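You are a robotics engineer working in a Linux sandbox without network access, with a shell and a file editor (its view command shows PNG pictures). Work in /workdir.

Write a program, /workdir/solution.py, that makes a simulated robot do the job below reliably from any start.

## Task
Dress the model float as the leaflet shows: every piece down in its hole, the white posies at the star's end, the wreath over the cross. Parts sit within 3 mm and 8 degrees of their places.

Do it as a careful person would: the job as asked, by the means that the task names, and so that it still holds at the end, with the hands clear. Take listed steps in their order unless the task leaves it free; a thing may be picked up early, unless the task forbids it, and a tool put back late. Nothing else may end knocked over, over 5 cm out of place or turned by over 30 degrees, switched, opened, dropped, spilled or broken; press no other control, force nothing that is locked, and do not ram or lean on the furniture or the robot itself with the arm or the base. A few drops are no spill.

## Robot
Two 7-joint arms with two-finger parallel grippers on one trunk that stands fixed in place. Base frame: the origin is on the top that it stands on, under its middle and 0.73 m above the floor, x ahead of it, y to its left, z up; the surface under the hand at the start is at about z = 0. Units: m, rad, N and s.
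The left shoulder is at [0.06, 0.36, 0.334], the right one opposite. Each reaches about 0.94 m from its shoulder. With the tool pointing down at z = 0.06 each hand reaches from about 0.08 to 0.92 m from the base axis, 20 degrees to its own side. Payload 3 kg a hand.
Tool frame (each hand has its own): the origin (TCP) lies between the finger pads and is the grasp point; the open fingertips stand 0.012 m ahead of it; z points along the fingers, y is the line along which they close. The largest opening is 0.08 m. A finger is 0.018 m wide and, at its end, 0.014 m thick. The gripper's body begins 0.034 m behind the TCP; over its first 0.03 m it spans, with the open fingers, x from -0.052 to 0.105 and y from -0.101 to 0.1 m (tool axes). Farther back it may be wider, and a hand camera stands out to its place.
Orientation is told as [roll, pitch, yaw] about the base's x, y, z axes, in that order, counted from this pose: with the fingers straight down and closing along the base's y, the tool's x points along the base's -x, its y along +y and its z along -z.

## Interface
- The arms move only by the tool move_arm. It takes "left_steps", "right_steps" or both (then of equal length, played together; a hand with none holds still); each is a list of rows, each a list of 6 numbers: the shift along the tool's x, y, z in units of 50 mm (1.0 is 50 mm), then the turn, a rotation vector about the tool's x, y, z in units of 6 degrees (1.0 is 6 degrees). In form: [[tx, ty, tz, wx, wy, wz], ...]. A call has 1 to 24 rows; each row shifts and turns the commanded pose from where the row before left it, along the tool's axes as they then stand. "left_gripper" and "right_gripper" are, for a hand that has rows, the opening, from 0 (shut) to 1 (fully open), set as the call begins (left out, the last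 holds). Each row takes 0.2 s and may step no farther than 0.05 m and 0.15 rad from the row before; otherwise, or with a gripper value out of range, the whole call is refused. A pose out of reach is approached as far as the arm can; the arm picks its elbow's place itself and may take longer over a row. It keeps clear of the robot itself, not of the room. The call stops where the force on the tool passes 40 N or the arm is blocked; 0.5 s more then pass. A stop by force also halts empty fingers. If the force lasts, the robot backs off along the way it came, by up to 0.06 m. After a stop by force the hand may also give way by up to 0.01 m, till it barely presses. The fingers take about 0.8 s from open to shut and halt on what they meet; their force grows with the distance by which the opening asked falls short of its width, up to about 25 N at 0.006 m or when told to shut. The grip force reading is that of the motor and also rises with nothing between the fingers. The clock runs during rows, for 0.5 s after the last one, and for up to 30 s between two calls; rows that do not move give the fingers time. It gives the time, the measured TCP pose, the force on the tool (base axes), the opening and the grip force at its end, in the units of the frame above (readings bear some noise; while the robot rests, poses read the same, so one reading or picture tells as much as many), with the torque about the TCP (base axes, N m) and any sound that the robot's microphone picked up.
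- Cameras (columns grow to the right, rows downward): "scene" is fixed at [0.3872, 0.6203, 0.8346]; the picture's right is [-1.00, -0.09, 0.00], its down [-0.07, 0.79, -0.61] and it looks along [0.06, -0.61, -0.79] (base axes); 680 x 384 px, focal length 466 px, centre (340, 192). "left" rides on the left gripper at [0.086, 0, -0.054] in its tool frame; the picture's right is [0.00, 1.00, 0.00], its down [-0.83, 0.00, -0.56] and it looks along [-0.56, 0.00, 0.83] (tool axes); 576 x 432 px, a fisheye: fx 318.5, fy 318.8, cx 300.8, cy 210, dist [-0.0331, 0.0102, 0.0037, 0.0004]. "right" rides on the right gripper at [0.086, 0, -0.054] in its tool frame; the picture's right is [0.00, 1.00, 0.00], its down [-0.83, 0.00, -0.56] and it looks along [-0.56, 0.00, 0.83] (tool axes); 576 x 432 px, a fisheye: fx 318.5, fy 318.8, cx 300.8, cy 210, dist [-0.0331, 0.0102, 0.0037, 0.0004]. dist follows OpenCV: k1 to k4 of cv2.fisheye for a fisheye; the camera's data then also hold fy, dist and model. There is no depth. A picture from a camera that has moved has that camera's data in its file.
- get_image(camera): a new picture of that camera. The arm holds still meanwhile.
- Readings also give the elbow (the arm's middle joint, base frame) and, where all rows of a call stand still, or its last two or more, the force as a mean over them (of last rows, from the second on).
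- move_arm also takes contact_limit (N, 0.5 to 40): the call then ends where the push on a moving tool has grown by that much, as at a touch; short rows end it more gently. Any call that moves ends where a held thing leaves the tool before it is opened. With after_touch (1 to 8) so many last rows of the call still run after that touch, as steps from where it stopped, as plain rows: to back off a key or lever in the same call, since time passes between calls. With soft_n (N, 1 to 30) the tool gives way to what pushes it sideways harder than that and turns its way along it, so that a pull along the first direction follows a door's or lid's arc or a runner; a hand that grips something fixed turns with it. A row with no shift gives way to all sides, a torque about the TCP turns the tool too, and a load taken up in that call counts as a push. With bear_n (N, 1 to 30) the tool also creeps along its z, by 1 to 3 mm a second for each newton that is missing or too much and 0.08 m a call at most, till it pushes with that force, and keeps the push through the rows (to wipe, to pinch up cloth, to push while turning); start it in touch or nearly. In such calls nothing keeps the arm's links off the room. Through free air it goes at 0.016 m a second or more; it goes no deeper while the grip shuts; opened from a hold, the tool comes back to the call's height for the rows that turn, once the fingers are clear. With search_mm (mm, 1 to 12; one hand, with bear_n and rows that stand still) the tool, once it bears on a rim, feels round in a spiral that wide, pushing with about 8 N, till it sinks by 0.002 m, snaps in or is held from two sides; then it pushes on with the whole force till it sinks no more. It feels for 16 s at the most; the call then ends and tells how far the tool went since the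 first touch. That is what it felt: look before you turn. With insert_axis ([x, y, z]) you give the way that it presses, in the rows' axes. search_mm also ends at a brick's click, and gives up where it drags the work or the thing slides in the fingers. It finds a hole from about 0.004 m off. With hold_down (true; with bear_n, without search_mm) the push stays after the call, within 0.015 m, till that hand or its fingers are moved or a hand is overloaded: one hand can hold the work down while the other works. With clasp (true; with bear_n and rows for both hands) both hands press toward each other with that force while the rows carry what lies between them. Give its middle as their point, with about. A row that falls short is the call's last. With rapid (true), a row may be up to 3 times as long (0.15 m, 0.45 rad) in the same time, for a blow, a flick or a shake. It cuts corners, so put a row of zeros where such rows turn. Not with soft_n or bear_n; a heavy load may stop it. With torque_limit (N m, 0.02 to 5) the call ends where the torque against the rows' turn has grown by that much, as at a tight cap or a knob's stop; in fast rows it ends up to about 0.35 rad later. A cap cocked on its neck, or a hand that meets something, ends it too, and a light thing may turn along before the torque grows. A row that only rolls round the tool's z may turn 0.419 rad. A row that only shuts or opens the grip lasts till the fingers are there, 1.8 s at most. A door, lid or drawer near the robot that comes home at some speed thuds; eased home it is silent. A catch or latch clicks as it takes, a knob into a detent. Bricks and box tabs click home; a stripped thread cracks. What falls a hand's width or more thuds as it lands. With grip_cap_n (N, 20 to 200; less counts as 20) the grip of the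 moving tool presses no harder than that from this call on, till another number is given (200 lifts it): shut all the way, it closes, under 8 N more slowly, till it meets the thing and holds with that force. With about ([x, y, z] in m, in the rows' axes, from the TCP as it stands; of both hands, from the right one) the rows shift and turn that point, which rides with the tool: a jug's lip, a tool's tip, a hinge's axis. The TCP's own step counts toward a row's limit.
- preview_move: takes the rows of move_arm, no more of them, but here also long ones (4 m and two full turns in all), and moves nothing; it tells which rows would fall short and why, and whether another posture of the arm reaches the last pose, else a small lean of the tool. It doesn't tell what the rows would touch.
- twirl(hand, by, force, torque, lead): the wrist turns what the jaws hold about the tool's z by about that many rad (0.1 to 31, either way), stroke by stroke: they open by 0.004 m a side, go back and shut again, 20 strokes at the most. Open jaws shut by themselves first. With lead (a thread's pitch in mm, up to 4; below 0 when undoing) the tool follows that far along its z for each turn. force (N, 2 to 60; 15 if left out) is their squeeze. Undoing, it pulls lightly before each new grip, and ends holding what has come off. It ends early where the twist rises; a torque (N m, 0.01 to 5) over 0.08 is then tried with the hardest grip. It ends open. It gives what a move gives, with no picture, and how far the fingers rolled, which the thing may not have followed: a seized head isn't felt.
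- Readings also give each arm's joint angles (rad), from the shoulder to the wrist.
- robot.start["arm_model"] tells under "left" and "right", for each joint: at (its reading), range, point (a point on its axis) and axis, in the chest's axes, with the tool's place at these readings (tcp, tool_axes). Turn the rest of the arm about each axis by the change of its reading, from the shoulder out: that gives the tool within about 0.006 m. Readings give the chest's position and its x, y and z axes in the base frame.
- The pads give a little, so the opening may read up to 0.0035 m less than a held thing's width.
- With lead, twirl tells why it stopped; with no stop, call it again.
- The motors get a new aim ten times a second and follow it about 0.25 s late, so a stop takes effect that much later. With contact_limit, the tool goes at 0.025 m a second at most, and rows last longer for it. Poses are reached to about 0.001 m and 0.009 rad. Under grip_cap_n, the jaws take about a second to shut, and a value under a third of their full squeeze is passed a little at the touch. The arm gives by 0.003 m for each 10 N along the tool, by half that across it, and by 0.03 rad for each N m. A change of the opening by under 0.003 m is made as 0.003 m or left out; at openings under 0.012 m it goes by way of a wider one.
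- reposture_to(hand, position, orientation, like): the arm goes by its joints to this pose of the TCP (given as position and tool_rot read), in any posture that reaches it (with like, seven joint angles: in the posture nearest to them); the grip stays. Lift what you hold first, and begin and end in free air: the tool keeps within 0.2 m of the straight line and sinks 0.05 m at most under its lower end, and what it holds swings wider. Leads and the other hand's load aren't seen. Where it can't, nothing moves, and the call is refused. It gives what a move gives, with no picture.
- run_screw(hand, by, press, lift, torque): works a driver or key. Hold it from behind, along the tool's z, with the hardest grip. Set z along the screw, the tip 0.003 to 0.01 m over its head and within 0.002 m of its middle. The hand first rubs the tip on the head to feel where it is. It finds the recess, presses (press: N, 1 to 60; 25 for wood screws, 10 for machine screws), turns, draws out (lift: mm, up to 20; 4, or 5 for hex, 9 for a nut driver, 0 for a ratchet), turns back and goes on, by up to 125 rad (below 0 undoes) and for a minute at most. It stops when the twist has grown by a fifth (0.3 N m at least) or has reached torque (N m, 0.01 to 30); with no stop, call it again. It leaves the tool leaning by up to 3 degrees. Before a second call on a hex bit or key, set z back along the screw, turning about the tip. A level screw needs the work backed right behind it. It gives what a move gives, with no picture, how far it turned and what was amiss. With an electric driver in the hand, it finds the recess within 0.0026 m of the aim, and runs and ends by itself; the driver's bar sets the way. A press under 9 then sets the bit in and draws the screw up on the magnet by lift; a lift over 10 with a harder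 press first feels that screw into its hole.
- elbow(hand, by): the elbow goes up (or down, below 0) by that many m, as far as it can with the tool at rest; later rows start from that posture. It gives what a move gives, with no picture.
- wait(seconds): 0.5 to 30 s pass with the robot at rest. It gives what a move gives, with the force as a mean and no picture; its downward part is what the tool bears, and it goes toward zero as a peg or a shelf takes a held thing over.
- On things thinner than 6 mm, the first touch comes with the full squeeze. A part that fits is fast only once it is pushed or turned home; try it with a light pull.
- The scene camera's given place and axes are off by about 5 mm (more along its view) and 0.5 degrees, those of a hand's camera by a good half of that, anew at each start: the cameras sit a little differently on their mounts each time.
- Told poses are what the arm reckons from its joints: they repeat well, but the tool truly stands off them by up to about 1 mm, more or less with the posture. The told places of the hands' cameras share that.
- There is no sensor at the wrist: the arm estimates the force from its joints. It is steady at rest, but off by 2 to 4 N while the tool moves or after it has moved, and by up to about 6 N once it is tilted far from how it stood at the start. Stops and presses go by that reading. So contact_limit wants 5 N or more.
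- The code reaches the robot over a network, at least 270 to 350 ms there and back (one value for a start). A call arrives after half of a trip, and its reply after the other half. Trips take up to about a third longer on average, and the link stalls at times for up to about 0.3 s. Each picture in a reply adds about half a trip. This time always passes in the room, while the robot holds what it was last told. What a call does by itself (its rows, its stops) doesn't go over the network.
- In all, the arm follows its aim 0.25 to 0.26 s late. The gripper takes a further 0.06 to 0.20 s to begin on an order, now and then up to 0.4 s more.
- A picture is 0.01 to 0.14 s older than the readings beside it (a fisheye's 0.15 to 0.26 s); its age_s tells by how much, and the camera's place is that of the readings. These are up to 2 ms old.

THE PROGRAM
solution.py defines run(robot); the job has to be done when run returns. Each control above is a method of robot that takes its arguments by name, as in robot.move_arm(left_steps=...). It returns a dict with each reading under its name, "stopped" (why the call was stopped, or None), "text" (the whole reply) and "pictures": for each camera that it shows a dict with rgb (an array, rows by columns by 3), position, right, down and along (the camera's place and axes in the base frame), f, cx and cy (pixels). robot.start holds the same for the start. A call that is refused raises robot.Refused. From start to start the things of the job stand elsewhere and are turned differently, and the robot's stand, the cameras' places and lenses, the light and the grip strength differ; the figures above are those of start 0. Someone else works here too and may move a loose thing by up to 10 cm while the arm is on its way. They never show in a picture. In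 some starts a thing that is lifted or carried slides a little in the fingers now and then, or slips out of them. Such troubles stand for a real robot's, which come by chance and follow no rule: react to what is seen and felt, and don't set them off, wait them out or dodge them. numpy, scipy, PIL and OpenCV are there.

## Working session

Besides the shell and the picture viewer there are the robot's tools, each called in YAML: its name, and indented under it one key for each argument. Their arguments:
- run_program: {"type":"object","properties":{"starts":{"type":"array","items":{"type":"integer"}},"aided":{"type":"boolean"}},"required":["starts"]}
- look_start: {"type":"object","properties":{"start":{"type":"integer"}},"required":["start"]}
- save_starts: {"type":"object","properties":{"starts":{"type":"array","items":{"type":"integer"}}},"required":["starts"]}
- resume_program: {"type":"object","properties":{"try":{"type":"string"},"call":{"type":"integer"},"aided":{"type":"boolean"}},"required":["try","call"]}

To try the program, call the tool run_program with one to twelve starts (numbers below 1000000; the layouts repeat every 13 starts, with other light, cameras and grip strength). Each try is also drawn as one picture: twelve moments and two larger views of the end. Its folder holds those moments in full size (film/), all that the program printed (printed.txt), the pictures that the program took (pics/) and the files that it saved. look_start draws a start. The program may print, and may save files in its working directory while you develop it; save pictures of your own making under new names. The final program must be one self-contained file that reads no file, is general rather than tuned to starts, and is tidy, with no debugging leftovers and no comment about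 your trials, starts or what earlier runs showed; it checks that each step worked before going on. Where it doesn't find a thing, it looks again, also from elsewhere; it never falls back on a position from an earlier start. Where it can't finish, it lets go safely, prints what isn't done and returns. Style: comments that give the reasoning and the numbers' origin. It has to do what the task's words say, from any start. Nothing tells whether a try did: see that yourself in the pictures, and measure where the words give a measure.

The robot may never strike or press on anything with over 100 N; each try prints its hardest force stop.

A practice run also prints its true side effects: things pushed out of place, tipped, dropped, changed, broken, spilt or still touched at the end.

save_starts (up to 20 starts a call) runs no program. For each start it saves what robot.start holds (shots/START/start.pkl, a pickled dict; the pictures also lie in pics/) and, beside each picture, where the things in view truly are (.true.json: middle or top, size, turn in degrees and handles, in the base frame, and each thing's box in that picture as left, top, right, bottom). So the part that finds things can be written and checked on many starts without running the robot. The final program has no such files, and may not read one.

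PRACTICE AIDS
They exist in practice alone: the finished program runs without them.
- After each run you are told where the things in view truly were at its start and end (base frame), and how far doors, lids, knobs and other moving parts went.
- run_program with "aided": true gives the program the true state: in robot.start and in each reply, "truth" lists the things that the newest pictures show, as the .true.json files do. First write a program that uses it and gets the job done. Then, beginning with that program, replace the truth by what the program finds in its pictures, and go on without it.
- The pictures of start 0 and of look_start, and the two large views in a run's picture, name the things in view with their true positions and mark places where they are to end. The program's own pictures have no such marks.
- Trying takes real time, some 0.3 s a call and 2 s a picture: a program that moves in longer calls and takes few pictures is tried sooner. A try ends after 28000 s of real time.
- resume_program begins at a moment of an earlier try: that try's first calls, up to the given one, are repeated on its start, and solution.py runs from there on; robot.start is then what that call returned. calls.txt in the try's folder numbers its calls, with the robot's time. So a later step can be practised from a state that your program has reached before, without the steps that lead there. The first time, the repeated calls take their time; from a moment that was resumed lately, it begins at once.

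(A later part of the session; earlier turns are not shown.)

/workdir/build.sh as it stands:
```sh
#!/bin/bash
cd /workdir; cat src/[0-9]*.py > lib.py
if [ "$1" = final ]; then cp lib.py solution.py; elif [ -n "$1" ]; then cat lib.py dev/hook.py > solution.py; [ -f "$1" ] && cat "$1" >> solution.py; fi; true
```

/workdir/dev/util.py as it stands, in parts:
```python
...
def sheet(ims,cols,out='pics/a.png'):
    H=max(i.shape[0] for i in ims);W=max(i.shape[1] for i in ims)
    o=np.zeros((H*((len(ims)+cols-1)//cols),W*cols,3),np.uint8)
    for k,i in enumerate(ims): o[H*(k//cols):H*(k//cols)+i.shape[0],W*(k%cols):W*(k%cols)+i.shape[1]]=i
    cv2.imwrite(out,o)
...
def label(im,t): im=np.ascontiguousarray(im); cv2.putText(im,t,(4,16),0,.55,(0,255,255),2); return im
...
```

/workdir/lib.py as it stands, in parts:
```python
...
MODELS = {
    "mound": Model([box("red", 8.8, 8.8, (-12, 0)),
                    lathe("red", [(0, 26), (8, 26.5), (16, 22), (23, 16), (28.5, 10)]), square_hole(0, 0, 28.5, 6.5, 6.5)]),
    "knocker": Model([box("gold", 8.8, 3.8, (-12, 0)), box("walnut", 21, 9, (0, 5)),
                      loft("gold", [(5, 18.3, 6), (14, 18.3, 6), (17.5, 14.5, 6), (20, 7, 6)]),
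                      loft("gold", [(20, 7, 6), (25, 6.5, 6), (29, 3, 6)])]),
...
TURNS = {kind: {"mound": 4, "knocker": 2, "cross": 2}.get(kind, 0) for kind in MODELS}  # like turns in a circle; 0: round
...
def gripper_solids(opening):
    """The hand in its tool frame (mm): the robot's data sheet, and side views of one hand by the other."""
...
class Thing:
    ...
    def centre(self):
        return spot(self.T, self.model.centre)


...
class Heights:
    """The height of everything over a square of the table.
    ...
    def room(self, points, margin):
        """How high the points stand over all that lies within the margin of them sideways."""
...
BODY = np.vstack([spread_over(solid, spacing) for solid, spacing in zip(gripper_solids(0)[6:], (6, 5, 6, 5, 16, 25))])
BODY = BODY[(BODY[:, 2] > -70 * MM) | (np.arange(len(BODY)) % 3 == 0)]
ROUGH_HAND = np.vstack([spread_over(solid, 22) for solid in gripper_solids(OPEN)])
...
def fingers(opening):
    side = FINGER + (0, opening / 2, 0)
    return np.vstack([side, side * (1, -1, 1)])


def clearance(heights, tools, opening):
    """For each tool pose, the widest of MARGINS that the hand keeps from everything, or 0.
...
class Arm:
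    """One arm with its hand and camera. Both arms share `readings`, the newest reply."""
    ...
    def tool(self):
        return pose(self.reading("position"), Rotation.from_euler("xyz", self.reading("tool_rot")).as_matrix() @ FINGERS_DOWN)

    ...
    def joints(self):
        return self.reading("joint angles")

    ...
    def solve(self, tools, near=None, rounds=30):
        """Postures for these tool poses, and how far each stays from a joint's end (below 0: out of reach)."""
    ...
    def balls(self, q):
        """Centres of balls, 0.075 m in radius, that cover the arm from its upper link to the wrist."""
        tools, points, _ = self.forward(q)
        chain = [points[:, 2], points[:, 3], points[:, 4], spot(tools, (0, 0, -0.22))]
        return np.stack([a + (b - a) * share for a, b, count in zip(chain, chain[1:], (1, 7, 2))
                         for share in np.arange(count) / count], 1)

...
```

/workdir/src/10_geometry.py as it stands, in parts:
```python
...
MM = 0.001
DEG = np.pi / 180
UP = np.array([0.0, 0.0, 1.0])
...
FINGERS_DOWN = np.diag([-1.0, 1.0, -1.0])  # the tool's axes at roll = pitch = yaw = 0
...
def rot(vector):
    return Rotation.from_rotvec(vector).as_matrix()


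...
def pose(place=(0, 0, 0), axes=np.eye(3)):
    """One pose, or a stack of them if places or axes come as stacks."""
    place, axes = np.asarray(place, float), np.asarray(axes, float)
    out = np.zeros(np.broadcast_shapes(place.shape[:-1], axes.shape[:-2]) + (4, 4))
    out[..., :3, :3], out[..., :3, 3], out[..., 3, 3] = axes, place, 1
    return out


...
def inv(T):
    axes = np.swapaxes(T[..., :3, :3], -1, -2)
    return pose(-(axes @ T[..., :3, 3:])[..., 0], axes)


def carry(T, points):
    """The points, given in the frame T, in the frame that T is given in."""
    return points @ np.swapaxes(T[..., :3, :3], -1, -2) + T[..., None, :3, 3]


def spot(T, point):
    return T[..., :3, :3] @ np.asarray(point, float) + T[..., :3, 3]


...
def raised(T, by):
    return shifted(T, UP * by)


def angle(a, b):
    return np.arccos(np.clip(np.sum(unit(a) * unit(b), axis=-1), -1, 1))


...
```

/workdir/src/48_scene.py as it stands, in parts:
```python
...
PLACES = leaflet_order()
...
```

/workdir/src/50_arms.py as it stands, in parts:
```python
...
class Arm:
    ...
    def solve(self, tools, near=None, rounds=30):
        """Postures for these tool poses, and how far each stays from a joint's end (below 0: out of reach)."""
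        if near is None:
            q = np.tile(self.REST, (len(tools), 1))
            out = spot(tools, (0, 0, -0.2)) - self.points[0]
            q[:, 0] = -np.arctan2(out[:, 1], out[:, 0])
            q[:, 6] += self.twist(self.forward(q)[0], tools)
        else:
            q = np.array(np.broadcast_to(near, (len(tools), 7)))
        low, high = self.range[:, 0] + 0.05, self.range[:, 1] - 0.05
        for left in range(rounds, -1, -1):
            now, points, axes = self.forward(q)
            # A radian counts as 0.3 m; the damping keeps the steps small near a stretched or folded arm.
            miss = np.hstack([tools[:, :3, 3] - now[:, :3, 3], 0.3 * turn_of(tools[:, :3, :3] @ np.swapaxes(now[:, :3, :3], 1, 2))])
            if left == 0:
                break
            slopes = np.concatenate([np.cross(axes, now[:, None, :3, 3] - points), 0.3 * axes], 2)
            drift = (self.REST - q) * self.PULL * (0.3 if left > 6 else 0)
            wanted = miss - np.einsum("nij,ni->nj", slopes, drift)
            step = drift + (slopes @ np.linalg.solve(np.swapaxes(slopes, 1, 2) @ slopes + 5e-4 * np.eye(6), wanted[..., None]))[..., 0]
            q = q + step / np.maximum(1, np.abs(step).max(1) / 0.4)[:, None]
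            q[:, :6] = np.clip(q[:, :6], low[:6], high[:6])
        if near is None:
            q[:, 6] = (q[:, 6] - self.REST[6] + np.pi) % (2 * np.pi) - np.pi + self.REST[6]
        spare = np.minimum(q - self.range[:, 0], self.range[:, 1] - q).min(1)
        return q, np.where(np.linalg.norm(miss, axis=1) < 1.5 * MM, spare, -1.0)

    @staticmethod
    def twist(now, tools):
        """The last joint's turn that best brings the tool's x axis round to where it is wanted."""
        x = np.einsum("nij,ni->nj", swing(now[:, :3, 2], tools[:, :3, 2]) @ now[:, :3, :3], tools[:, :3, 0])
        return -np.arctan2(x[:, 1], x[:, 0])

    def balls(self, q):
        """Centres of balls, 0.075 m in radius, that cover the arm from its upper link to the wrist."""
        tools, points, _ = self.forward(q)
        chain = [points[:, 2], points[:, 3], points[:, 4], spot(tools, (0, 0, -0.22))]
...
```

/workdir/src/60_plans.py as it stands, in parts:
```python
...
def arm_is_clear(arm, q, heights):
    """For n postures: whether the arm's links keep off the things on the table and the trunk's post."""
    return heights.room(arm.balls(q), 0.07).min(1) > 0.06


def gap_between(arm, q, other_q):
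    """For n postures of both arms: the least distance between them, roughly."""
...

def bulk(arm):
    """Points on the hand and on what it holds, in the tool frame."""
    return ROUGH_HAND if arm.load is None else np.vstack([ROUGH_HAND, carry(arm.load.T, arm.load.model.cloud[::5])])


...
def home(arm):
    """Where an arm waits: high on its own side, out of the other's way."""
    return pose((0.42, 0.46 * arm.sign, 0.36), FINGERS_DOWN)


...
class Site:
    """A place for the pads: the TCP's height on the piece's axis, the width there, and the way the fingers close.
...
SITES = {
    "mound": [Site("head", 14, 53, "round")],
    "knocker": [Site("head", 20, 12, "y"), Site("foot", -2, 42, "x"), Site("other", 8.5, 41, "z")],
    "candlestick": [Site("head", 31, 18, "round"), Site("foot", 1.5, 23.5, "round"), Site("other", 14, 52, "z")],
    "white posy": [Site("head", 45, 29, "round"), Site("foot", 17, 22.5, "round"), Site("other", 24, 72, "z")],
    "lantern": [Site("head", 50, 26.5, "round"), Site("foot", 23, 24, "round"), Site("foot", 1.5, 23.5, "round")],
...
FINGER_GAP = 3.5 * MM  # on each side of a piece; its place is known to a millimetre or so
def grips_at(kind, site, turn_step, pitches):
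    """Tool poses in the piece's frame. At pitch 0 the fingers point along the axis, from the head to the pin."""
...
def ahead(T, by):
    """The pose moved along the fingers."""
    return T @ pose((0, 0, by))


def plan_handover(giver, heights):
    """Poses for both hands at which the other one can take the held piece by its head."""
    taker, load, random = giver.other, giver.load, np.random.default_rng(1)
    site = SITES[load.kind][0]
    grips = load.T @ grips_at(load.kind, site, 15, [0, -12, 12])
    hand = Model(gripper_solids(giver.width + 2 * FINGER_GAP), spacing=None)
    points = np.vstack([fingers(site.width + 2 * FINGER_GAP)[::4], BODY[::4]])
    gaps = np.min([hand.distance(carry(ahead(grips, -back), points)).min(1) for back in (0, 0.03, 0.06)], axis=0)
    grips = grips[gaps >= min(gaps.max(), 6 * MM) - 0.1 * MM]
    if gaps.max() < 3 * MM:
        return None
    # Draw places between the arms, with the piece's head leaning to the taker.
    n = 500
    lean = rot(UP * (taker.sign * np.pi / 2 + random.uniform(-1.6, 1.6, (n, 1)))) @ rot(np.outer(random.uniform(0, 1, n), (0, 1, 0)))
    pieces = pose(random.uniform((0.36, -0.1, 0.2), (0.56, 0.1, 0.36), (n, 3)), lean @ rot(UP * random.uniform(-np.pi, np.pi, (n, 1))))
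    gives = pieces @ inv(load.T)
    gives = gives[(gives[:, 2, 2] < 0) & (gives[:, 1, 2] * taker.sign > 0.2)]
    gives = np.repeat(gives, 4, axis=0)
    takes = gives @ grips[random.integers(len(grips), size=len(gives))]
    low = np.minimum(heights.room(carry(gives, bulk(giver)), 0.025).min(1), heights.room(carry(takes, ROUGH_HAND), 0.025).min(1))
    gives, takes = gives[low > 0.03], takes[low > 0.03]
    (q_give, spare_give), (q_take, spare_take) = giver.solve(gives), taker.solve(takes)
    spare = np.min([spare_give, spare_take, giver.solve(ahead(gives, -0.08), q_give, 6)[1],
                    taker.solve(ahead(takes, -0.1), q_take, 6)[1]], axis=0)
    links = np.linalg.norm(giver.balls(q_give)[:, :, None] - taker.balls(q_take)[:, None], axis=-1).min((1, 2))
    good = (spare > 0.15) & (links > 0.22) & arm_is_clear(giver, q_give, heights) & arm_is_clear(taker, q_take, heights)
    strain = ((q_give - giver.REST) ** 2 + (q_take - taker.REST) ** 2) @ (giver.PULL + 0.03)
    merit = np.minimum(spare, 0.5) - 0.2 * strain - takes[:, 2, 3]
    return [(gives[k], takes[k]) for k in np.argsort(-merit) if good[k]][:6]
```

```bash
cd /workdir
python3 - <<'E'
s=open('src/60_plans.py').read()
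s=s.replace('''def plan_handover(giver, heights):
    """Poses for both hands at which the other one can take the held piece by its head."""
    taker, load, random = giver.other, giver.load, np.random.default_rng(1)
''','''def plan_handover(giver, load, width, heights):
    """Poses for both hands at which the other one can take the load by its head."""
    taker = giver.other
''').replace("gripper_solids(giver.width + 2 * FINGER_GAP)","gripper_solids(width + 2 * FINGER_GAP)").replace("random.","RANDOM.")
s=s.replace('''def bulk(arm):
    """Points on the hand and on what it holds, in the tool frame."""
    return ROUGH_HAND if arm.load is None else np.vstack([ROUGH_HAND, carry(arm.load.T, arm.load.model.cloud[::5])])''','''def bulk(load):
    """Points on the hand and on what it holds, in the tool frame."""
    return ROUGH_HAND if load is None else np.vstack([ROUGH_HAND, carry(load.T, load.model.cloud[::5])])''').replace("bulk(arm)","bulk(arm.load)").replace("bulk(giver)","bulk(load)")
s=s.replace("    if gaps.max() < 3 * MM:\n        return None\n","    if gaps.max() < 3 * MM:\n        return []\n")
s+='''

def reachable(arm, tools, heights):
    """How far the joints stay from their ends, at the poses and 8 cm above them; below 0 where the arm can't be."""
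    q, spare = arm.solve(tools)
    spare = np.minimum(spare, arm.solve(raised(tools, 0.08), q, 8)[1])
    return np.where(arm_is_clear(arm, q, heights), spare, -1.0), q


def plan_place(arm, load, width, goal, near, wide):
    """The best tool pose that puts the load at the goal or turned alike, or None. `near` is a fine map of that spot."""
    count = TURNS[load.kind] or 36
    tools = goal @ pose((0, 0, 0), rot(np.outer(np.arange(count) * 2 * np.pi / count, UP))) @ inv(load.T)
    margin = clearance(near, tools, width + 2 * FINGER_GAP)
    spare, q = reachable(arm, tools, wide)
    merit = 200 * np.minimum(margin, 6 * MM) + 2 * np.minimum(spare, 0.5) - 0.2 * np.abs(q[:, 6] - arm.joints[6])
    good = (margin >= 2 * MM) & (spare > 0.12)
    return tools[np.argmax(np.where(good, merit, -np.inf))] if good.any() else None


class Pick:
    """A way to take a piece: with which arm, at which site and tool pose, and how good a way it is."""

    def __init__(self, piece, arm, site, tool, margin, merit):
        self.piece, self.arm, self.site, self.tool, self.margin, self.merit = piece, arm, site, tool, margin, merit
        self.opening = site.width + 2 * FINGER_GAP
        self.load = Thing(piece.kind, piece.model, inv(tool) @ piece.T)


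PITCHES = {"head": [0, -10, 10, -20, 20, -30, 30], "foot": [s * p for p in range(60, 136, 15) for s in (-1, 1)], "other": [0]}
RUN_IN = 0.025  # the last stretch to a piece goes along the fingers


def list_picks(piece, others, arms, wide):
    """All ways to take the piece that keep clear of the others, the best first."""
    without, within = Heights(others, piece.centre, 0.24, MM), Heights([piece], piece.centre, 0.1, MM)
    picks = []
    for rank, site in enumerate(SITES[piece.kind]):
        opening = site.width + 2 * FINGER_GAP
        tools = piece.T @ grips_at(piece.kind, site, 7.5, PITCHES[site.role])
        tools = tools[tools[:, 2, 2] < -np.cos(50 * DEG)]
        # A low piece is taken a little above its axis, so that the fingertips stay off what it lies on.
        short = 1.6 * MM - without.room(carry(tools, fingers(opening)[::3]), 0).min(1, initial=1)
        tools = ahead(tools, np.maximum(short, 0) / tools[:, 2, 2])[short < 6 * MM]
        margin = np.minimum(clearance(without, tools, opening), clearance(without, ahead(tools, -RUN_IN), opening))
        margin *= within.room(carry(ahead(tools, -RUN_IN), fingers(opening)[::3]), MM).min(1, initial=1) > 0
        tools, margin = tools[margin >= 2 * MM], margin[margin >= 2 * MM]
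        pitch = angle(tools[:, :3, 2], -piece.T[:3, 2])
        # The camera should see the piece from its head, and the pads hold best along or across their grooves.
        merit = (300 * np.minimum(margin, 4.5 * MM) + 50 * margin - 2 * angle(tools[:, :3, 2], -UP) - 0.3 * rank
                 - 2 * np.abs(np.sin(2 * pitch)) - {"head": 0, "foot": 2, "other": 5}[site.role])
        for arm in arms if len(tools) else []:
            spare, q = reachable(arm, tools, wide)
            ease = 2 * np.minimum(spare, 0.4) - 0.1 * np.abs(q[:, 6] - arm.joints[6]) + arm.sign * piece.centre[1]
            picks += [Pick(piece, arm, site, tools[k], margin[k], merit[k] + ease[k]) for k in np.flatnonzero(spare > 0.12)]
    return sorted(picks, key=lambda pick: -pick.merit)
'''
s=s.replace('''    return T @ pose((0, 0, by))''','''    return T @ pose(np.multiply.outer(by, UP))''')
open('src/60_plans.py','w').write(s)
E
./build.sh; cat > dev/p1.py <<'E'
from dev.util import *
import sys
class Rb: pass
def arms_of(s):
    r=Rb(); r.start=load(f'shots/{s}/start.pkl'); rd=dict(r.start); L,R=Arm(r,'left',rd),Arm(r,'right',rd); L.other,R.other=R,L; return L,R
def desc(p): return f"{p.arm.side[0]} {p.site.role}{p.site.height*1e3:.0f} m{p.margin*1e3:.1f} tilt{np.degrees(angle(p.tool[:3,2],-UP)):.0f} pitch{np.degrees(angle(p.tool[:3,2],-p.piece.T[:3,2])):.0f}"
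if __name__=='__main__':
  for s in map(int,sys.argv[1:]):
    S,V=load(f'/tmp/found{s}.pkl'); A=arms_of(s); t0=time.process_time()
    S.float.T=load('dev/cal.pkl')[s]['right'][1]
    for t in S.loose: t.model=MODELS[t.kind]
    for place in PLACES:
        goal=S.float.T@place.T; wide=Heights(S.things,(.4,0),.8,.005); near=Heights(S.things,goal[:3,3],.24,MM)
        cands=[p for p in S.loose if p.kind==place.kind]
        picks=sorted((k for p in cands for k in list_picks(p,[t for t in S.things if t is not p],A,wide)),key=lambda k:-k.merit)
        ok=None; seen=set()
        for k in picks:
            key=(k.arm.side,id(k.site),*np.round(k.load.T[:3,2],1),round(k.load.T[2,3]*300))
            if key in seen: continue
            seen.add(key)
            if k.site.role=='head': ok=plan_place(k.arm,k.load,k.site.width,goal,near,wide) is not None
            elif k.site.role=='foot': ok=bool(plan_handover(k.arm,k.load,k.site.width,wide))
            else: ok=True
            if ok: break
        p=k.piece if ok else cands[0]; tilt=np.degrees(angle(p.T[:3,2],UP))
        if not ok or k.margin<.004 or tilt>5 or 'pitch0' not in desc(k): print(s,place.kind,(p.centre*1e3).round(),'tilt %.0f'%tilt,desc(k) if ok else f'NONE ({len(picks)} picks, {len(seen)} tried)',len(seen))
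        S.loose.remove(p); S.seated[place]=Thing(place.kind,p.model,goal)
    print('   t',round(time.process_time()-t0))
E
export OMP_NUM_THREADS=1 OPENBLAS_NUM_THREADS=1; python3 -m dev.p1 0 1 2 3 4 5 6 > /tmp/o1 &  python3 -m dev.p1 7 8 22 10 11 12 > /tmp/o2; wait; cat /tmp/o1 /tmp/o2
```

```text
0 mound [140.  97.  28.] tilt 0 l head14 m9.0 tilt20 pitch20 1
0 knocker [630. -66.  28.] tilt 0 NONE (4 picks, 4 tried) 4
0 candlestick [241. 189.  34.] tilt 0 l head31 m6.0 tilt30 pitch30 1
0 candlestick [199. 235.  34.] tilt 0 NONE (0 picks, 0 tried) 0
0 white posy [249. 281.  43.] tilt 0 NONE (0 picks, 0 tried) 0
0 pink posy [292. 235.  43.] tilt 0 r head45 m9.0 tilt20 pitch20 1
0 pink posy [ 662. -345.   12.] tilt 86 r foot17 m9.0 tilt19 pitch105 1
0 lantern [252. 104.  34.] tilt 91 l foot2 m4.5 tilt1 pitch90 1
0 lantern [148. 190.  53.] tilt 0 NONE (0 picks, 0 tried) 0
0 taper [232.  98.  36.] tilt 0 l head34 m9.0 tilt10 pitch10 1
0 taper [ 535. -162.   36.] tilt 0 NONE (0 picks, 0 tried) 0
   t 36
1 mound [167. 106.  28.] tilt 0 l head14 m9.0 tilt20 pitch20 1
1 knocker [629. -66.  28.] tilt 0 NONE (10 picks, 6 tried) 6
1 candlestick [ 573. -385.   11.] tilt 94 r foot2 m9.0 tilt5 pitch90 1
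1 candlestick [119. 205.  26.] tilt 0 NONE (0 picks, 0 tried) 0
1 candlestick [261.  26.  11.] tilt 94 NONE (0 picks, 0 tried) 0
1 white posy [268. 294.  43.] tilt 0 NONE (0 picks, 0 tried) 0
1 white posy [ 685. -254.   12.] tilt 86 NONE (0 picks, 0 tried) 0
1 pink posy [312. 250.  43.] tilt 0 r head45 m9.0 tilt10 pitch10 1
1 pink posy [ 649. -330.   12.] tilt 86 r foot17 m9.0 tilt5 pitch90 1
1 lantern [215. 154.  53.] tilt 0 l head50 m9.0 tilt30 pitch30 1
1 lantern [171. 198.  53.] tilt 0 NONE (0 picks, 0 tried) 0
1 taper [308. 158.  36.] tilt 0 l head34 m9.0 tilt10 pitch10 1
1 taper [259. 110.  36.] tilt 0 l head34 m9.0 tilt10 pitch10 1
1 wreath [356. 206.  27.] tilt 0 l head14 m9.0 tilt10 pitch10 1
   t 32
2 mound [155.  95.  28.] tilt 0 l head14 m9.0 tilt20 pitch20 1
2 knocker [689.  -5.   8.] tilt 97 r foot-2 m9.0 tilt8 pitch105 5
2 candlestick [255. 188.  34.] tilt 0 r head31 m6.0 tilt30 pitch30 1
2 candlestick [150. 276.  11.] tilt 94 NONE (0 picks, 0 tried) 0
2 white posy [ 684. -295.   12.] tilt 86 r foot17 m9.0 tilt19 pitch105 1
2 white posy [262. 280.  43.] tilt 0 NONE (0 picks, 0 tried) 0
2 pink posy [305. 236.  43.] tilt 0 r head45 m9.0 tilt10 pitch10 1
2 pink posy [ 658. -347.   12.] tilt 86 r foot17 m9.0 tilt5 pitch90 1
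2 lantern [204. 142.  54.] tilt 0 l head50 m9.0 tilt20 pitch20 1
2 lantern [111. 219.  12.] tilt 88 NONE (0 picks, 0 tried) 0
2 taper [297. 144.  36.] tilt 0 l head34 m9.0 tilt10 pitch10 1
2 taper [248.  97.  36.] tilt 0 l head34 m9.0 tilt10 pitch10 1
2 wreath [347. 190.  27.] tilt 0 r head14 m9.0 tilt10 pitch10 1
   t 32
3 mound [168. 102.  28.] tilt 0 l head14 m9.0 tilt20 pitch20 1
3 knocker [750. -69.   8.] tilt 97 r foot-2 m9.0 tilt7 pitch90 1
3 candlestick [264. 199.  34.] tilt 0 r head31 m6.0 tilt20 pitch20 1
3 candlestick [220. 242.  34.] tilt 0 NONE (0 picks, 0 tried) 0
3 white posy [ 638. -334.   12.] tilt 86 r foot17 m9.0 tilt19 pitch105 1
3 white posy [268. 291.  43.] tilt 0 NONE (0 picks, 0 tried) 0
3 pink posy [313. 247.  43.] tilt 0 r head45 m9.0 tilt10 pitch10 1
3 pink posy [ 743. -239.   12.] tilt 86 r foot17 m9.0 tilt5 pitch90 1
3 lantern [215. 151.  53.] tilt 0 l head50 m9.0 tilt30 pitch30 1
3 lantern [211. 325.  12.] tilt 88 NONE (0 picks, 0 tried) 0
3 taper [260. 107.  36.] tilt 0 l head34 m9.0 tilt30 pitch30 1
3 wreath [356. 203.  27.] tilt 0 l head14 m9.0 tilt10 pitch10 1
   t 32
4 mound [168.  69.  28.] tilt 0 l head14 m6.0 tilt10 pitch10 1
4 knocker [629. -68.  29.] tilt 0 NONE (10 picks, 6 tried) 6
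4 candlestick [217. 210.  34.] tilt 0 NONE (0 picks, 0 tried) 0
4 candlestick [181. 259.  26.] tilt 0 NONE (0 picks, 0 tried) 0
4 white posy [ 663. -297.   12.] tilt 86 r foot17 m4.5 tilt19 pitch105 1
4 white posy [259. 386.  12.] tilt 86 NONE (0 picks, 0 tried) 0
4 pink posy [ 599. -369.   12.] tilt 86 r foot17 m9.0 tilt5 pitch90 1
4 lantern [215. 118.  54.] tilt 0 l head50 m9.0 tilt20 pitch20 1
4 lantern [170. 161.  54.] tilt 0 l head50 m9.0 tilt30 pitch30 1
4 lantern [ 454. -159.   46.] tilt 30 NONE (0 picks, 0 tried) 0
   t 32
5 mound [168.  94.  28.] tilt 0 l head14 m9.0 tilt20 pitch20 1
5 knocker [547. -66.   8.] tilt 97 NONE (0 picks, 0 tried) 0
5 candlestick [262. 193.  34.] tilt 0 r head31 m4.5 tilt20 pitch20 1
5 candlestick [217. 235.  34.] tilt 0 NONE (0 picks, 0 tried) 0
5 white posy [264. 285.  43.] tilt 0 NONE (0 picks, 0 tried) 0
5 white posy [ 657. -314.   12.] tilt 86 NONE (0 picks, 0 tried) 0
5 pink posy [309. 243.  43.] tilt 0 r head45 m9.0 tilt10 pitch10 1
5 pink posy [ 788. -206.   12.] tilt 86 r foot17 m9.0 tilt5 pitch90 1
5 lantern [215. 144.  54.] tilt 0 l head50 m9.0 tilt20 pitch20 1
5 lantern [107. 228.  12.] tilt 88 NONE (0 picks, 0 tried) 0
5 taper [260. 101.  36.] tilt 0 l head34 m9.0 tilt10 pitch10 1
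   t 30
6 mound [169. 103.  28.] tilt 0 l head14 m9.0 tilt20 pitch20 1
6 knocker [575. -24.   8.] tilt 97 NONE (0 picks, 0 tried) 0
6 candlestick [261. 204.  34.] tilt 0 r head31 m9.0 tilt30 pitch30 1
6 candlestick [215. 245.  34.] tilt 0 NONE (0 picks, 0 tried) 0
6 white posy [300.  71.  24.] tilt 57 NONE (0 picks, 0 tried) 0
6 pink posy [363. 315.  12.] tilt 86 r foot17 m9.0 tilt5 pitch90 1
6 pink posy [ 704. -238.   12.] tilt 86 NONE (0 picks, 0 tried) 0
6 lantern [214. 154.  53.] tilt 0 l head50 m9.0 tilt30 pitch30 1
6 lantern [252.  19.  43.] tilt 31 NONE (1 picks, 1 tried) 1
6 taper [307. 162.  36.] tilt 0 l head34 m9.0 tilt10 pitch10 1
6 taper [260. 112.  36.] tilt 0 l head34 m9.0 tilt10 pitch10 1
6 wreath [353. 212.  27.] tilt 0 l head14 m9.0 tilt10 pitch10 1
   t 32
7 mound [166. 105.  28.] tilt 0 l head14 m3.0 tilt20 pitch20 1
7 knocker [618. -81.  28.] tilt 0 NONE (8 picks, 6 tried) 6
7 candlestick [263. 201.  34.] tilt 0 r head31 m6.0 tilt30 pitch30 1
7 candlestick [186. 271.  26.] tilt 0 NONE (0 picks, 0 tried) 0
7 white posy [ 731. -215.   12.] tilt 86 r other24 m9.0 tilt5 pitch90 1
7 white posy [267. 293.  43.] tilt 0 NONE (0 picks, 0 tried) 0
7 pink posy [311. 249.  43.] tilt 0 r head45 m9.0 tilt10 pitch10 1
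7 lantern [214. 153.  54.] tilt 0 l head50 m9.0 tilt30 pitch30 1
7 lantern [171. 197.  54.] tilt 0 NONE (0 picks, 0 tried) 0
7 taper [306. 158.  36.] tilt 0 l head34 m9.0 tilt10 pitch10 1
7 taper [258. 110.  36.] tilt 0 l head34 m3.0 tilt10 pitch10 1
7 wreath [355. 205.  27.] tilt 0 l head14 m9.0 tilt20 pitch20 1
   t 35
8 mound [ 54. 167.  20.] tilt 0 r head14 m4.5 tilt20 pitch20 3
8 knocker [555. -54.   8.] tilt 97 NONE (0 picks, 0 tried) 0
8 candlestick [264. 200.  34.] tilt 0 r head31 m6.0 tilt20 pitch20 1
8 candlestick [220. 244.  34.] tilt 0 NONE (0 picks, 0 tried) 0
8 white posy [ 748. -220.   12.] tilt 86 r foot17 m9.0 tilt5 pitch90 1
8 white posy [268. 293.  43.] tilt 0 NONE (0 picks, 0 tried) 0
8 pink posy [313. 249.  43.] tilt 0 r head45 m9.0 tilt10 pitch10 1
8 pink posy [ 653. -295.   20.] tilt 105 r foot17 m4.5 tilt20 pitch90 1
8 lantern [215. 152.  54.] tilt 0 l head50 m9.0 tilt30 pitch30 1
8 lantern [171. 197.  54.] tilt 0 NONE (0 picks, 0 tried) 0
8 taper [307. 157.  36.] tilt 0 l head34 m9.0 tilt10 pitch10 1
8 taper [259. 108.  36.] tilt 0 l head34 m9.0 tilt10 pitch10 1
8 wreath [356. 205.  27.] tilt 0 l head14 m9.0 tilt10 pitch10 1
   t 34
22 mound [170. 104.  28.] tilt 0 l head14 m9.0 tilt20 pitch20 1
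22 knocker [630. -71.  28.] tilt 0 NONE (6 picks, 4 tried) 4
22 candlestick [ 731. -255.   11.] tilt 94 r foot2 m9.0 tilt5 pitch90 1
22 candlestick [266. 200.  34.] tilt 0 r head31 m4.5 tilt20 pitch20 1
22 candlestick [131. 263.  11.] tilt 94 NONE (0 picks, 0 tried) 0
22 white posy [270. 292.  43.] tilt 0 NONE (0 picks, 0 tried) 0
22 pink posy [314. 249.  43.] tilt 0 r head45 m9.0 tilt10 pitch10 1
22 lantern [217. 152.  53.] tilt 0 l head50 m9.0 tilt30 pitch30 1
22 lantern [120. 204.  12.] tilt 88 NONE (0 picks, 0 tried) 0
22 taper [310. 157.  36.] tilt 0 l head34 m9.0 tilt10 pitch10 1
22 taper [262. 108.  36.] tilt 0 l head34 m9.0 tilt10 pitch10 1
22 taper [ 536. -166.   36.] tilt 0 r head34 m6.0 tilt20 pitch20 1
22 wreath [358. 205.  27.] tilt 0 l head14 m9.0 tilt10 pitch10 1
   t 31
10 mound [168. 104.  28.] tilt 0 l head14 m9.0 tilt20 pitch20 1
10 knocker [753. -60.   8.] tilt 97 r foot-2 m9.0 tilt7 pitch90 1
10 candlestick [264. 200.  34.] tilt 0 r head31 m6.0 tilt20 pitch20 1
10 candlestick [220. 244.  34.] tilt 0 NONE (0 picks, 0 tried) 0
10 white posy [ 793. -168.   12.] tilt 86 r foot17 m6.0 tilt5 pitch90 1
10 white posy [268. 292.  43.] tilt 0 NONE (0 picks, 0 tried) 0
10 pink posy [312. 248.  43.] tilt 0 r head45 m9.0 tilt10 pitch10 1
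10 pink posy [ 676. -269.   12.] tilt 86 r other24 m6.0 tilt5 pitch90 1
10 lantern [215. 152.  54.] tilt 0 l head50 m9.0 tilt30 pitch30 1
10 lantern [ 461. -163.   51.] tilt 24 r head50 m2.0 tilt8 pitch30 1
10 lantern [127. 221.  12.] tilt 88 NONE (0 picks, 0 tried) 0
10 taper [308. 156.  36.] tilt 0 l head34 m9.0 tilt10 pitch10 1
10 taper [259. 109.  36.] tilt 0 l head34 m9.0 tilt10 pitch10 1
10 wreath [356. 204.  27.] tilt 0 l head14 m6.0 tilt10 pitch10 1
   t 33
11 mound [156.  77.  28.] tilt 0 l head14 m6.0 tilt20 pitch20 1
11 knocker [708. -35.   8.] tilt 97 NONE (0 picks, 0 tried) 0
11 candlestick [254. 173.  34.] tilt 0 r head31 m9.0 tilt20 pitch20 1
11 candlestick [145. 264.  11.] tilt 94 NONE (0 picks, 0 tried) 0
11 white posy [258. 265.  43.] tilt 0 NONE (0 picks, 0 tried) 0
11 pink posy [339. 323.  12.] tilt 86 NONE (0 picks, 0 tried) 0
11 lantern [204. 126.  54.] tilt 0 l head50 m9.0 tilt20 pitch20 1
11 lantern [160. 169.  54.] tilt 0 NONE (0 picks, 0 tried) 0
11 taper [297. 129.  36.] tilt 0 r head34 m2.0 tilt0 pitch0 1
11 taper [248.  83.  36.] tilt 0 l head34 m9.0 tilt10 pitch10 1
   t 31
12 mound [169. 104.  28.] tilt 0 l head14 m9.0 tilt20 pitch20 1
12 knocker [743. -84.   8.] tilt 97 NONE (0 picks, 0 tried) 0
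12 candlestick [ 57. 184.  11.] tilt 94 NONE (0 picks, 0 tried) 0
12 candlestick [171. 293.  11.] tilt 94 NONE (0 picks, 0 tried) 0
12 white posy [352. 314.  12.] tilt 86 NONE (0 picks, 0 tried) 0
12 white posy [ 660. -298.   12.] tilt 86 NONE (0 picks, 0 tried) 0
12 pink posy [314. 249.  43.] tilt 0 r head45 m9.0 tilt10 pitch10 1
12 pink posy [ 651. -384.   12.] tilt 86 r foot17 m9.0 tilt5 pitch90 1
12 lantern [216. 153.  54.] tilt 0 l head50 m9.0 tilt30 pitch30 1
12 lantern [120. 203.  14.] tilt 92 NONE (0 picks, 0 tried) 0
12 taper [ 535. -167.   36.] tilt 0 r head34 m3.0 tilt0 pitch0 1
12 taper [261. 109.  36.] tilt 0 r head34 m9.0 tilt10 pitch10 1
12 wreath [357. 205.  27.] tilt 0 l head14 m9.0 tilt10 pitch10 1
   t 27
```

```bash
cd /workdir && cat > dev/p2.py <<'E'
from dev.p1 import *
S,V=load('/tmp/found3.pkl'); L,R=arms_of(3); print(L.range.T)
wide=Heights(S.things,(.4,0),.8,.005)
for a in (L,R):
  for xy in ((.264,.199),(.22,.242),(.268,.291),(.15,.276),(.11,.22),(.057,.184),(.168,.102),(.259,.386)):
    T=pose((*xy,.05),rot(np.outer(np.arange(0,360,45)*DEG,UP))@FINGERS_DOWN); q,sp=a.solve(T); k=sp.argmax()
    print(a.side,xy,sp,q[k].round(1),(wide.room(a.balls(q[k:k+1]),.07)[0]*100).round())
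E
python3 -m dev.p2
```

```text
[[-2.86 -1.73 -2.86  0.1  -2.86 -0.58 -3.65]
 [ 2.86  1.73  2.86  3.04  2.86  3.12  2.08]]
left (0.264, 0.199) [-1. -1. -1. -1. -1. -1. -1. -1.] [ 0.6  0.   0.   3.  -0.1 -0.   0.8] [25. 25. 19. 14. 43. 36. 30. 25. 20. 20.]
left (0.22, 0.242) [-1. -1. -1. -1. -1. -1. -1. -1.] [ 0.7 -1.7  0.1  3.   0.1  1.4  0.7] [30. 38. 41. 41. 33.  8. 11. 14. 16. 19.]
left (0.268, 0.291) [-1. -1. -1. -1. -1. -1. -1. -1.] [ 0.3 -0.2  0.   3.   0.   0.1  0.3] [24. 26. 21. 17. 12.  8. 35. 31. 26. 28.]
left (0.15, 0.276) [-1. -1. -1. -1. -1. -1. -1. -1.] [ 0.9 -1.7  0.   3.   0.   1.6  0.8] [30. 38. 41. 43. 33.  8. 11. 14. 16. 18.]
left (0.11, 0.22) [-1. -1. -1. -1. -1. -1. -1. -1.] [ 1.4 -1.7  0.1  3.   0.1  1.5  1.3] [30. 38. 41. 43. 46.  8. 11. 14. 16. 18.]
left (0.057, 0.184) [-1. -1. -1. -1. -1. -1. -1. -1.] [ 1.8 -1.7  0.1  3.   0.1  1.4  1.7] [30. 38. 41. 43. 46.  8. 11. 13. 16. 18.]
left (0.168, 0.102) [-1. -1. -1. -1. -1. -1. -1. -1.] [ 1.1  0.1  0.   3.  -0.1  0.   1.3] [25. 24. 19. 13. 46. 41. 34. 23. 17. 18.]
left (0.259, 0.386) [-1. -1. -1. -1. -1. -1. -1. -1.] [-0.1 -1.7 -0.   3.  -0.   1.4 -0.1] [30. 38. 41. 43. 33.  8. 11. 14. 16. 19.]
right (0.264, 0.199) [0.57 0.6  0.53 0.55 0.57 0.23 0.01 0.55] [-0.9 -1.1  2.   1.9  1.3  1.  -0.3] [ 47.  31. -49. -52. -54. -57.  26.  19.  16.  17.]
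right (0.22, 0.242) [ 0.49  0.52  0.46  0.47  0.49  0.35 -0.11  0.47] [-0.8 -1.2  2.   1.8  1.3  1.1 -0.2] [ 45.  28. -51. -53. -55. -58.  26.  23.  17.  17.]
right (0.268, 0.291) [ 0.4   0.42  0.37  0.38  0.4   0.39 -0.15  0.38] [-1.  -1.3  2.   1.6  1.3  1.2 -0.1] [ 42. -52. -53. -55. -57.  26.  24.  18.  20.  18.]
right (0.15, 0.276) [ 0.4   0.41  0.39  0.39  0.4   0.41 -0.25  0.39] [-0.7 -1.3  1.9  1.7  1.4  1.2 -0. ] [ 41.  38.  24. -55. -57. -59.  27.  26.  23. -14.]
right (0.11, 0.22) [ 0.43  0.44  0.41  0.42  0.43  0.44 -0.21  0.42] [-0.5 -1.3  1.9  2.   1.4  1.2 -3.2] [ 42.  40.  38.  23. -56. -58. -60.  22.  24.  24.]
right (0.057, 0.184) [-1. -1. -1. -1. -1. -1. -1. -1.] [-0.4 -1.7  1.   3.   2.1  2.3  0.2] [30. 35. 36. 38. 40. 16. 17. 19. 21. 21.]
right (0.168, 0.102) [0.7  0.69 0.68 0.69 0.7  0.2  0.03 0.69] [-0.5 -1.   2.   2.3  1.4  0.9 -2.7] [ 50.  47.  44.  28. -52. -55. -58. -61.  13.  21.]
right (0.259, 0.386) [ 0.2   0.22  0.18  0.19  0.2   0.22 -0.15  0.19] [-1.3 -1.5  1.9  1.   1.3  1.3  0.1] [-55. -57. -58.  18.  25.  21.  22.  21.  18.  18.]
```

```bash
cd /workdir && python3 - <<'E'
from dev.p1 import *
L,R=arms_of(3)
for a in (L,R): print(a.range.T,a.axes,a.axes[6]@a.tool_at[:3,2],a.points)
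s=open('src/50_arms.py').read()
s=s.replace("q[:, 0] = -np.arctan2(out[:, 1], out[:, 0])","q[:, 0] = np.arctan2(out[:, 1], out[:, 0]) * np.sign(self.axes[0, 2])")
s=s.replace('''    @staticmethod
    def twist(now, tools):''','''    def twist(self, now, tools):''').replace("return -np.arctan2(x[:, 1], x[:, 0])","return np.arctan2(x[:, 1], x[:, 0]) * np.sign(self.axes[6] @ self.tool_at[:3, 2])")
open('src/50_arms.py','w').write(s)
E
./build.sh; python3 -m dev.p2 | grep right
```

```text
[[-2.86 -1.73 -2.86  0.1  -2.86 -0.58 -3.65]
 [ 2.86  1.73  2.86  3.04  2.86  3.12  2.08]] [[ 0.    0.   -1.  ]
 [ 0.07  1.    0.  ]
 [ 0.   -0.   -1.  ]
 [ 0.06  1.    0.  ]
 [-0.82  0.05  0.57]
 [ 0.06  1.   -0.  ]
 [ 0.    0.    1.  ]] -0.9999999999989926 [[0.06 0.36 0.33]
 [0.06 0.36 0.33]
 [0.06 0.36 0.65]
 [0.14 0.36 0.65]
 [0.5  0.33 0.5 ]
 [0.5  0.33 0.5 ]
 [0.59 0.33 0.39]]
[[-2.86 -1.73 -2.86  0.1  -2.86 -0.58 -3.65]
 [ 2.86  1.73  2.86  3.04  2.86  3.12  2.08]] [[ 0.    0.    1.  ]
 [-0.13  0.99  0.  ]
 [ 0.01  0.    1.  ]
 [-0.21  0.98  0.  ]
 [ 0.81  0.17 -0.57]
 [-0.21  0.98 -0.  ]
 [-0.   -0.   -1.  ]] 0.999999999998996 [[ 0.06 -0.36  0.33]
 [ 0.06 -0.36  0.33]
 [ 0.06 -0.36  0.65]
 [ 0.15 -0.34  0.65]
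 [ 0.5  -0.27  0.5 ]
 [ 0.5  -0.27  0.5 ]
 [ 0.59 -0.25  0.39]]
right (0.264, 0.199) [ 0.78  1.01  1.01  1.01  1.01  1.01  0.23 -0.  ] [ 1.1  0.6  0.1  2.  -0.1  0.5 -1.8] [34. 30. 32. 33. 35. 36. 26. 21. 16. 17.]
right (0.22, 0.242) [ 0.69  1.07  1.07  1.07  1.07  1.07  0.32 -0.09] [ 1.2  0.7  0.1  1.9 -0.1  0.6  0.6] [32. 30. 31. 33. 36. 33. 25. 20. 16. 17.]
right (0.268, 0.291) [ 0.76  0.93  0.93  0.93  0.93  0.93  0.25 -0.03] [ 1.2  0.8  0.1  1.6 -0.1  0.7  0.5] [30. 30. 34. 37. 34. 27. 23. 19. 16. 18.]
right (0.15, 0.276) [ 0.57  1.03  1.03  1.03  1.03  1.03  0.44 -0.21] [ 1.3  0.7  0.1  1.8 -0.1  0.6  0.7] [32. 27. 29. 32. 28. 32. 28. 21. 18. 20.]
right (0.11, 0.22) [ 0.5   0.96  0.96  0.96  0.96  0.96  0.51 -0.27] [ 1.4  0.6  0.1  2.1 -0.1  0.5 -1.6] [34. 30. 26. 28. 30. 25. 21. 25. 21. 23.]
right (0.057, 0.184) [ 0.4   0.82  0.82  0.82  0.82  0.82  0.62 -0.17] [ 1.4  0.5  0.1  2.2 -0.1  0.4 -2.2] [ 35.  31.  27.  24. -46. -51. -55. -60.  13.  24.]
right (0.168, 0.102) [ 0.58  0.58  0.58  0.58  0.58  0.58  0.37 -0.15] [ 1.2  0.4  0.1  2.5 -0.1  0.3 -1.7] [23. 34. 29. 24. 23. 22. 21. 21. 22. 21.]
right (0.259, 0.386) [ 0.62  0.62  0.62  0.62  0.62  0.62  0.27 -0.05] [ 1.3  1.1  0.1  1.1 -0.1  1.   1.3] [27. 25. 31. 31. 24. 22. 20. 20. 18. 18.]
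```

```bash
cd /workdir && python3 - <<'E'
s=open('src/60_plans.py').read()
s=s.replace('Site("head", 20, 12, "y")','Site("head", 23, 12, "y")').replace("pose((0.42, 0.46 * arm.sign, 0.36), FINGERS_DOWN)","pose((0.4, 0.52 * arm.sign, 0.38), FINGERS_DOWN)")
s=s.replace('''    return np.where(arm_is_clear(arm, q, heights), spare, -1.0), q''','''    apart = gap_between(arm, q, arm.other.solve(home(arm.other)[None])[0]) > 0.03
    return np.where(arm_is_clear(arm, q, heights) & apart, spare, -1.0), q''')
open('src/60_plans.py','w').write(s)
E
./build.sh; export OMP_NUM_THREADS=1 OPENBLAS_NUM_THREADS=1; python3 -m dev.p1 0 1 2 3 4 5 6 > /tmp/o1 &  python3 -m dev.p1 7 8 22 10 11 12 > /tmp/o2; wait; cat /tmp/o1 /tmp/o2
```

```text
0 pink posy [ 662. -345.   12.] tilt 86 r foot17 m9.0 tilt19 pitch105 1
0 lantern [252. 104.  34.] tilt 91 r foot2 m4.5 tilt7 pitch90 1
0 taper [ 535. -162.   36.] tilt 0 NONE (0 picks, 0 tried) 0
   t 36
1 mound [167. 106.  28.] tilt 0 r head14 m9.0 tilt10 pitch10 1
1 candlestick [ 573. -385.   11.] tilt 94 r foot2 m9.0 tilt5 pitch90 1
1 candlestick [261.  26.  11.] tilt 94 NONE (0 picks, 0 tried) 0
1 white posy [ 685. -254.   12.] tilt 86 NONE (0 picks, 0 tried) 0
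1 pink posy [ 649. -330.   12.] tilt 86 r foot17 m9.0 tilt5 pitch90 1
   t 32
2 knocker [689.  -5.   8.] tilt 97 r foot-2 m9.0 tilt7 pitch90 1
2 candlestick [150. 276.  11.] tilt 94 r foot2 m4.5 tilt12 pitch105 1
2 white posy [ 684. -295.   12.] tilt 86 r foot17 m9.0 tilt19 pitch105 1
2 pink posy [ 658. -347.   12.] tilt 86 r foot17 m9.0 tilt5 pitch90 1
2 lantern [111. 219.  12.] tilt 88 NONE (0 picks, 0 tried) 0
   t 31
3 knocker [750. -69.   8.] tilt 97 r foot-2 m9.0 tilt7 pitch90 1
3 white posy [ 638. -334.   12.] tilt 86 r foot17 m9.0 tilt19 pitch105 1
3 pink posy [ 743. -239.   12.] tilt 86 r foot17 m9.0 tilt5 pitch90 1
3 lantern [211. 325.  12.] tilt 88 NONE (0 picks, 0 tried) 0
   t 30
4 mound [168.  69.  28.] tilt 0 r head14 m3.0 tilt0 pitch0 1
4 white posy [259. 386.  12.] tilt 86 r foot17 m9.0 tilt5 pitch90 1
4 white posy [ 663. -297.   12.] tilt 86 r foot17 m4.5 tilt19 pitch105 1
4 pink posy [ 599. -369.   12.] tilt 86 r foot17 m9.0 tilt5 pitch90 1
4 lantern [ 454. -159.   46.] tilt 30 NONE (0 picks, 0 tried) 0
   t 33
5 knocker [547. -66.   8.] tilt 97 NONE (0 picks, 0 tried) 0
5 white posy [ 657. -314.   12.] tilt 86 NONE (0 picks, 0 tried) 0
5 pink posy [ 788. -206.   12.] tilt 86 r foot17 m9.0 tilt5 pitch90 1
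5 lantern [107. 228.  12.] tilt 88 r foot23 m9.0 tilt17 pitch105 1
   t 34
6 knocker [575. -24.   8.] tilt 97 NONE (0 picks, 0 tried) 0
6 white posy [300.  71.  24.] tilt 57 NONE (0 picks, 0 tried) 0
6 pink posy [363. 315.  12.] tilt 86 r foot17 m9.0 tilt5 pitch90 1
6 pink posy [ 704. -238.   12.] tilt 86 NONE (0 picks, 0 tried) 0
6 lantern [252.  19.  43.] tilt 31 NONE (4 picks, 2 tried) 2
   t 36
7 mound [166. 105.  28.] tilt 0 r head14 m2.0 tilt0 pitch0 1
7 candlestick [186. 271.  26.] tilt 0 r head31 m2.0 tilt0 pitch0 1
7 white posy [ 731. -215.   12.] tilt 86 r other24 m9.0 tilt5 pitch90 1
7 wreath [355. 205.  27.] tilt 0 r head14 m2.0 tilt0 pitch0 1
   t 34
8 mound [ 54. 167.  20.] tilt 0 NONE (14 picks, 3 tried) 3
8 knocker [555. -54.   8.] tilt 97 NONE (0 picks, 0 tried) 0
8 white posy [ 748. -220.   12.] tilt 86 r foot17 m9.0 tilt5 pitch90 1
8 pink posy [ 653. -295.   20.] tilt 105 r foot17 m4.5 tilt20 pitch90 1
   t 35
22 candlestick [ 731. -255.   11.] tilt 94 r foot2 m9.0 tilt5 pitch90 1
22 candlestick [131. 263.  11.] tilt 94 NONE (0 picks, 0 tried) 0
22 lantern [120. 204.  12.] tilt 88 NONE (0 picks, 0 tried) 0
22 taper [ 536. -166.   36.] tilt 0 r head34 m6.0 tilt20 pitch20 1
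22 wreath [358. 205.  27.] tilt 0 r head14 m9.0 tilt10 pitch10 1
   t 30
10 knocker [753. -60.   8.] tilt 97 r foot-2 m9.0 tilt7 pitch90 1
10 white posy [ 793. -168.   12.] tilt 86 r foot17 m6.0 tilt5 pitch90 1
10 pink posy [ 676. -269.   12.] tilt 86 r other24 m6.0 tilt5 pitch90 1
10 lantern [ 461. -163.   51.] tilt 24 r head50 m2.0 tilt8 pitch30 1
10 lantern [127. 221.  12.] tilt 88 NONE (0 picks, 0 tried) 0
   t 32
11 mound [156.  77.  28.] tilt 0 r head14 m3.0 tilt0 pitch0 1
11 knocker [708. -35.   8.] tilt 97 NONE (0 picks, 0 tried) 0
11 candlestick [145. 264.  11.] tilt 94 NONE (0 picks, 0 tried) 0
11 pink posy [339. 323.  12.] tilt 86 r foot17 m9.0 tilt5 pitch90 1
   t 34
12 knocker [743. -84.   8.] tilt 97 NONE (0 picks, 0 tried) 0
12 candlestick [171. 293.  11.] tilt 94 r foot2 m3.0 tilt12 pitch105 1
12 candlestick [ 57. 184.  11.] tilt 94 NONE (0 picks, 0 tried) 0
12 white posy [352. 314.  12.] tilt 86 r foot17 m4.5 tilt5 pitch90 1
12 white posy [ 660. -298.   12.] tilt 86 NONE (0 picks, 0 tried) 0
12 pink posy [ 651. -384.   12.] tilt 86 r foot17 m9.0 tilt5 pitch90 1
12 lantern [120. 203.  14.] tilt 92 NONE (0 picks, 0 tried) 0
12 taper [ 535. -167.   36.] tilt 0 r head34 m3.0 tilt0 pitch0 1
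   t 31
```

```bash
cd /workdir && cat > dev/p3.py <<'E'
from dev.p1 import *
def hmap(things,c,piece=None,half=.17,tools=(),op=.03):
    H=Heights(things,c,half,MM).map; im=cv2.applyColorMap(np.clip(H/.16*255,0,255).astype(np.uint8),cv2.COLORMAP_TURBO); im[H==0]=(60,60,60)
    px=lambda p:((p[...,:2]-c[:2]+half)/MM).astype(int)
    if piece is not None:
        m=Heights([piece],c,half,MM).map>0; im[m]=(255,255,255); u=px(spot(piece.T,(0,0,-.008))); cv2.circle(im,(u[1],u[0]),3,(0,0,255),-1)
    for T in tools:
        for u in px(carry(T,np.vstack([BODY[BODY[:,2]>-.06][::2],fingers(op)[::3]]))):
            if 0<=min(u) and max(u)<len(im): im[u[0],u[1]]=(255,0,255)
    return np.ascontiguousarray(im[::-1,::-1])
CASES=[(0,535,-162),(1,261,26),(1,685,-254),(2,111,219),(3,211,325),(4,454,-159),(5,547,-66),(5,657,-314),(6,575,-24),(6,300,71),(6,704,-238),(6,252,19),(8,54,167),(8,555,-54),(22,131,263),(22,120,204),(10,127,221),(11,708,-35),(11,145,264),(12,743,-84),(12,57,184),(12,660,-298),(12,120,203),(7,731,-215),(10,676,-269)]
def stage(s,x,y):
    S,V=load(f'/tmp/found{s}.pkl'); S.float.T=load('dev/cal.pkl')[s]['right'][1]
    for t in S.loose: t.model=MODELS[t.kind]
    p=min(S.loose,key=lambda t:np.linalg.norm(t.centre[:2]*1e3-(x,y))); kinds=[pl.kind for pl in PLACES]
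    for pl in PLACES[:kinds.index(p.kind)]:
        S.loose.remove([t for t in S.loose if t.kind==pl.kind][0]); S.seated[pl]=Thing(pl.kind,MODELS[pl.kind],S.float.T@pl.T)
    return S,p
if __name__=='__main__':
    ims=[]
    for c in CASES:
        S,p=stage(*c); ims.append(label(hmap(S.things,p.centre,p),f'{c[0]} {p.kind}'))
    sheet(ims,5)
E
python3 -m dev.p3
```

```text
(no output)
```

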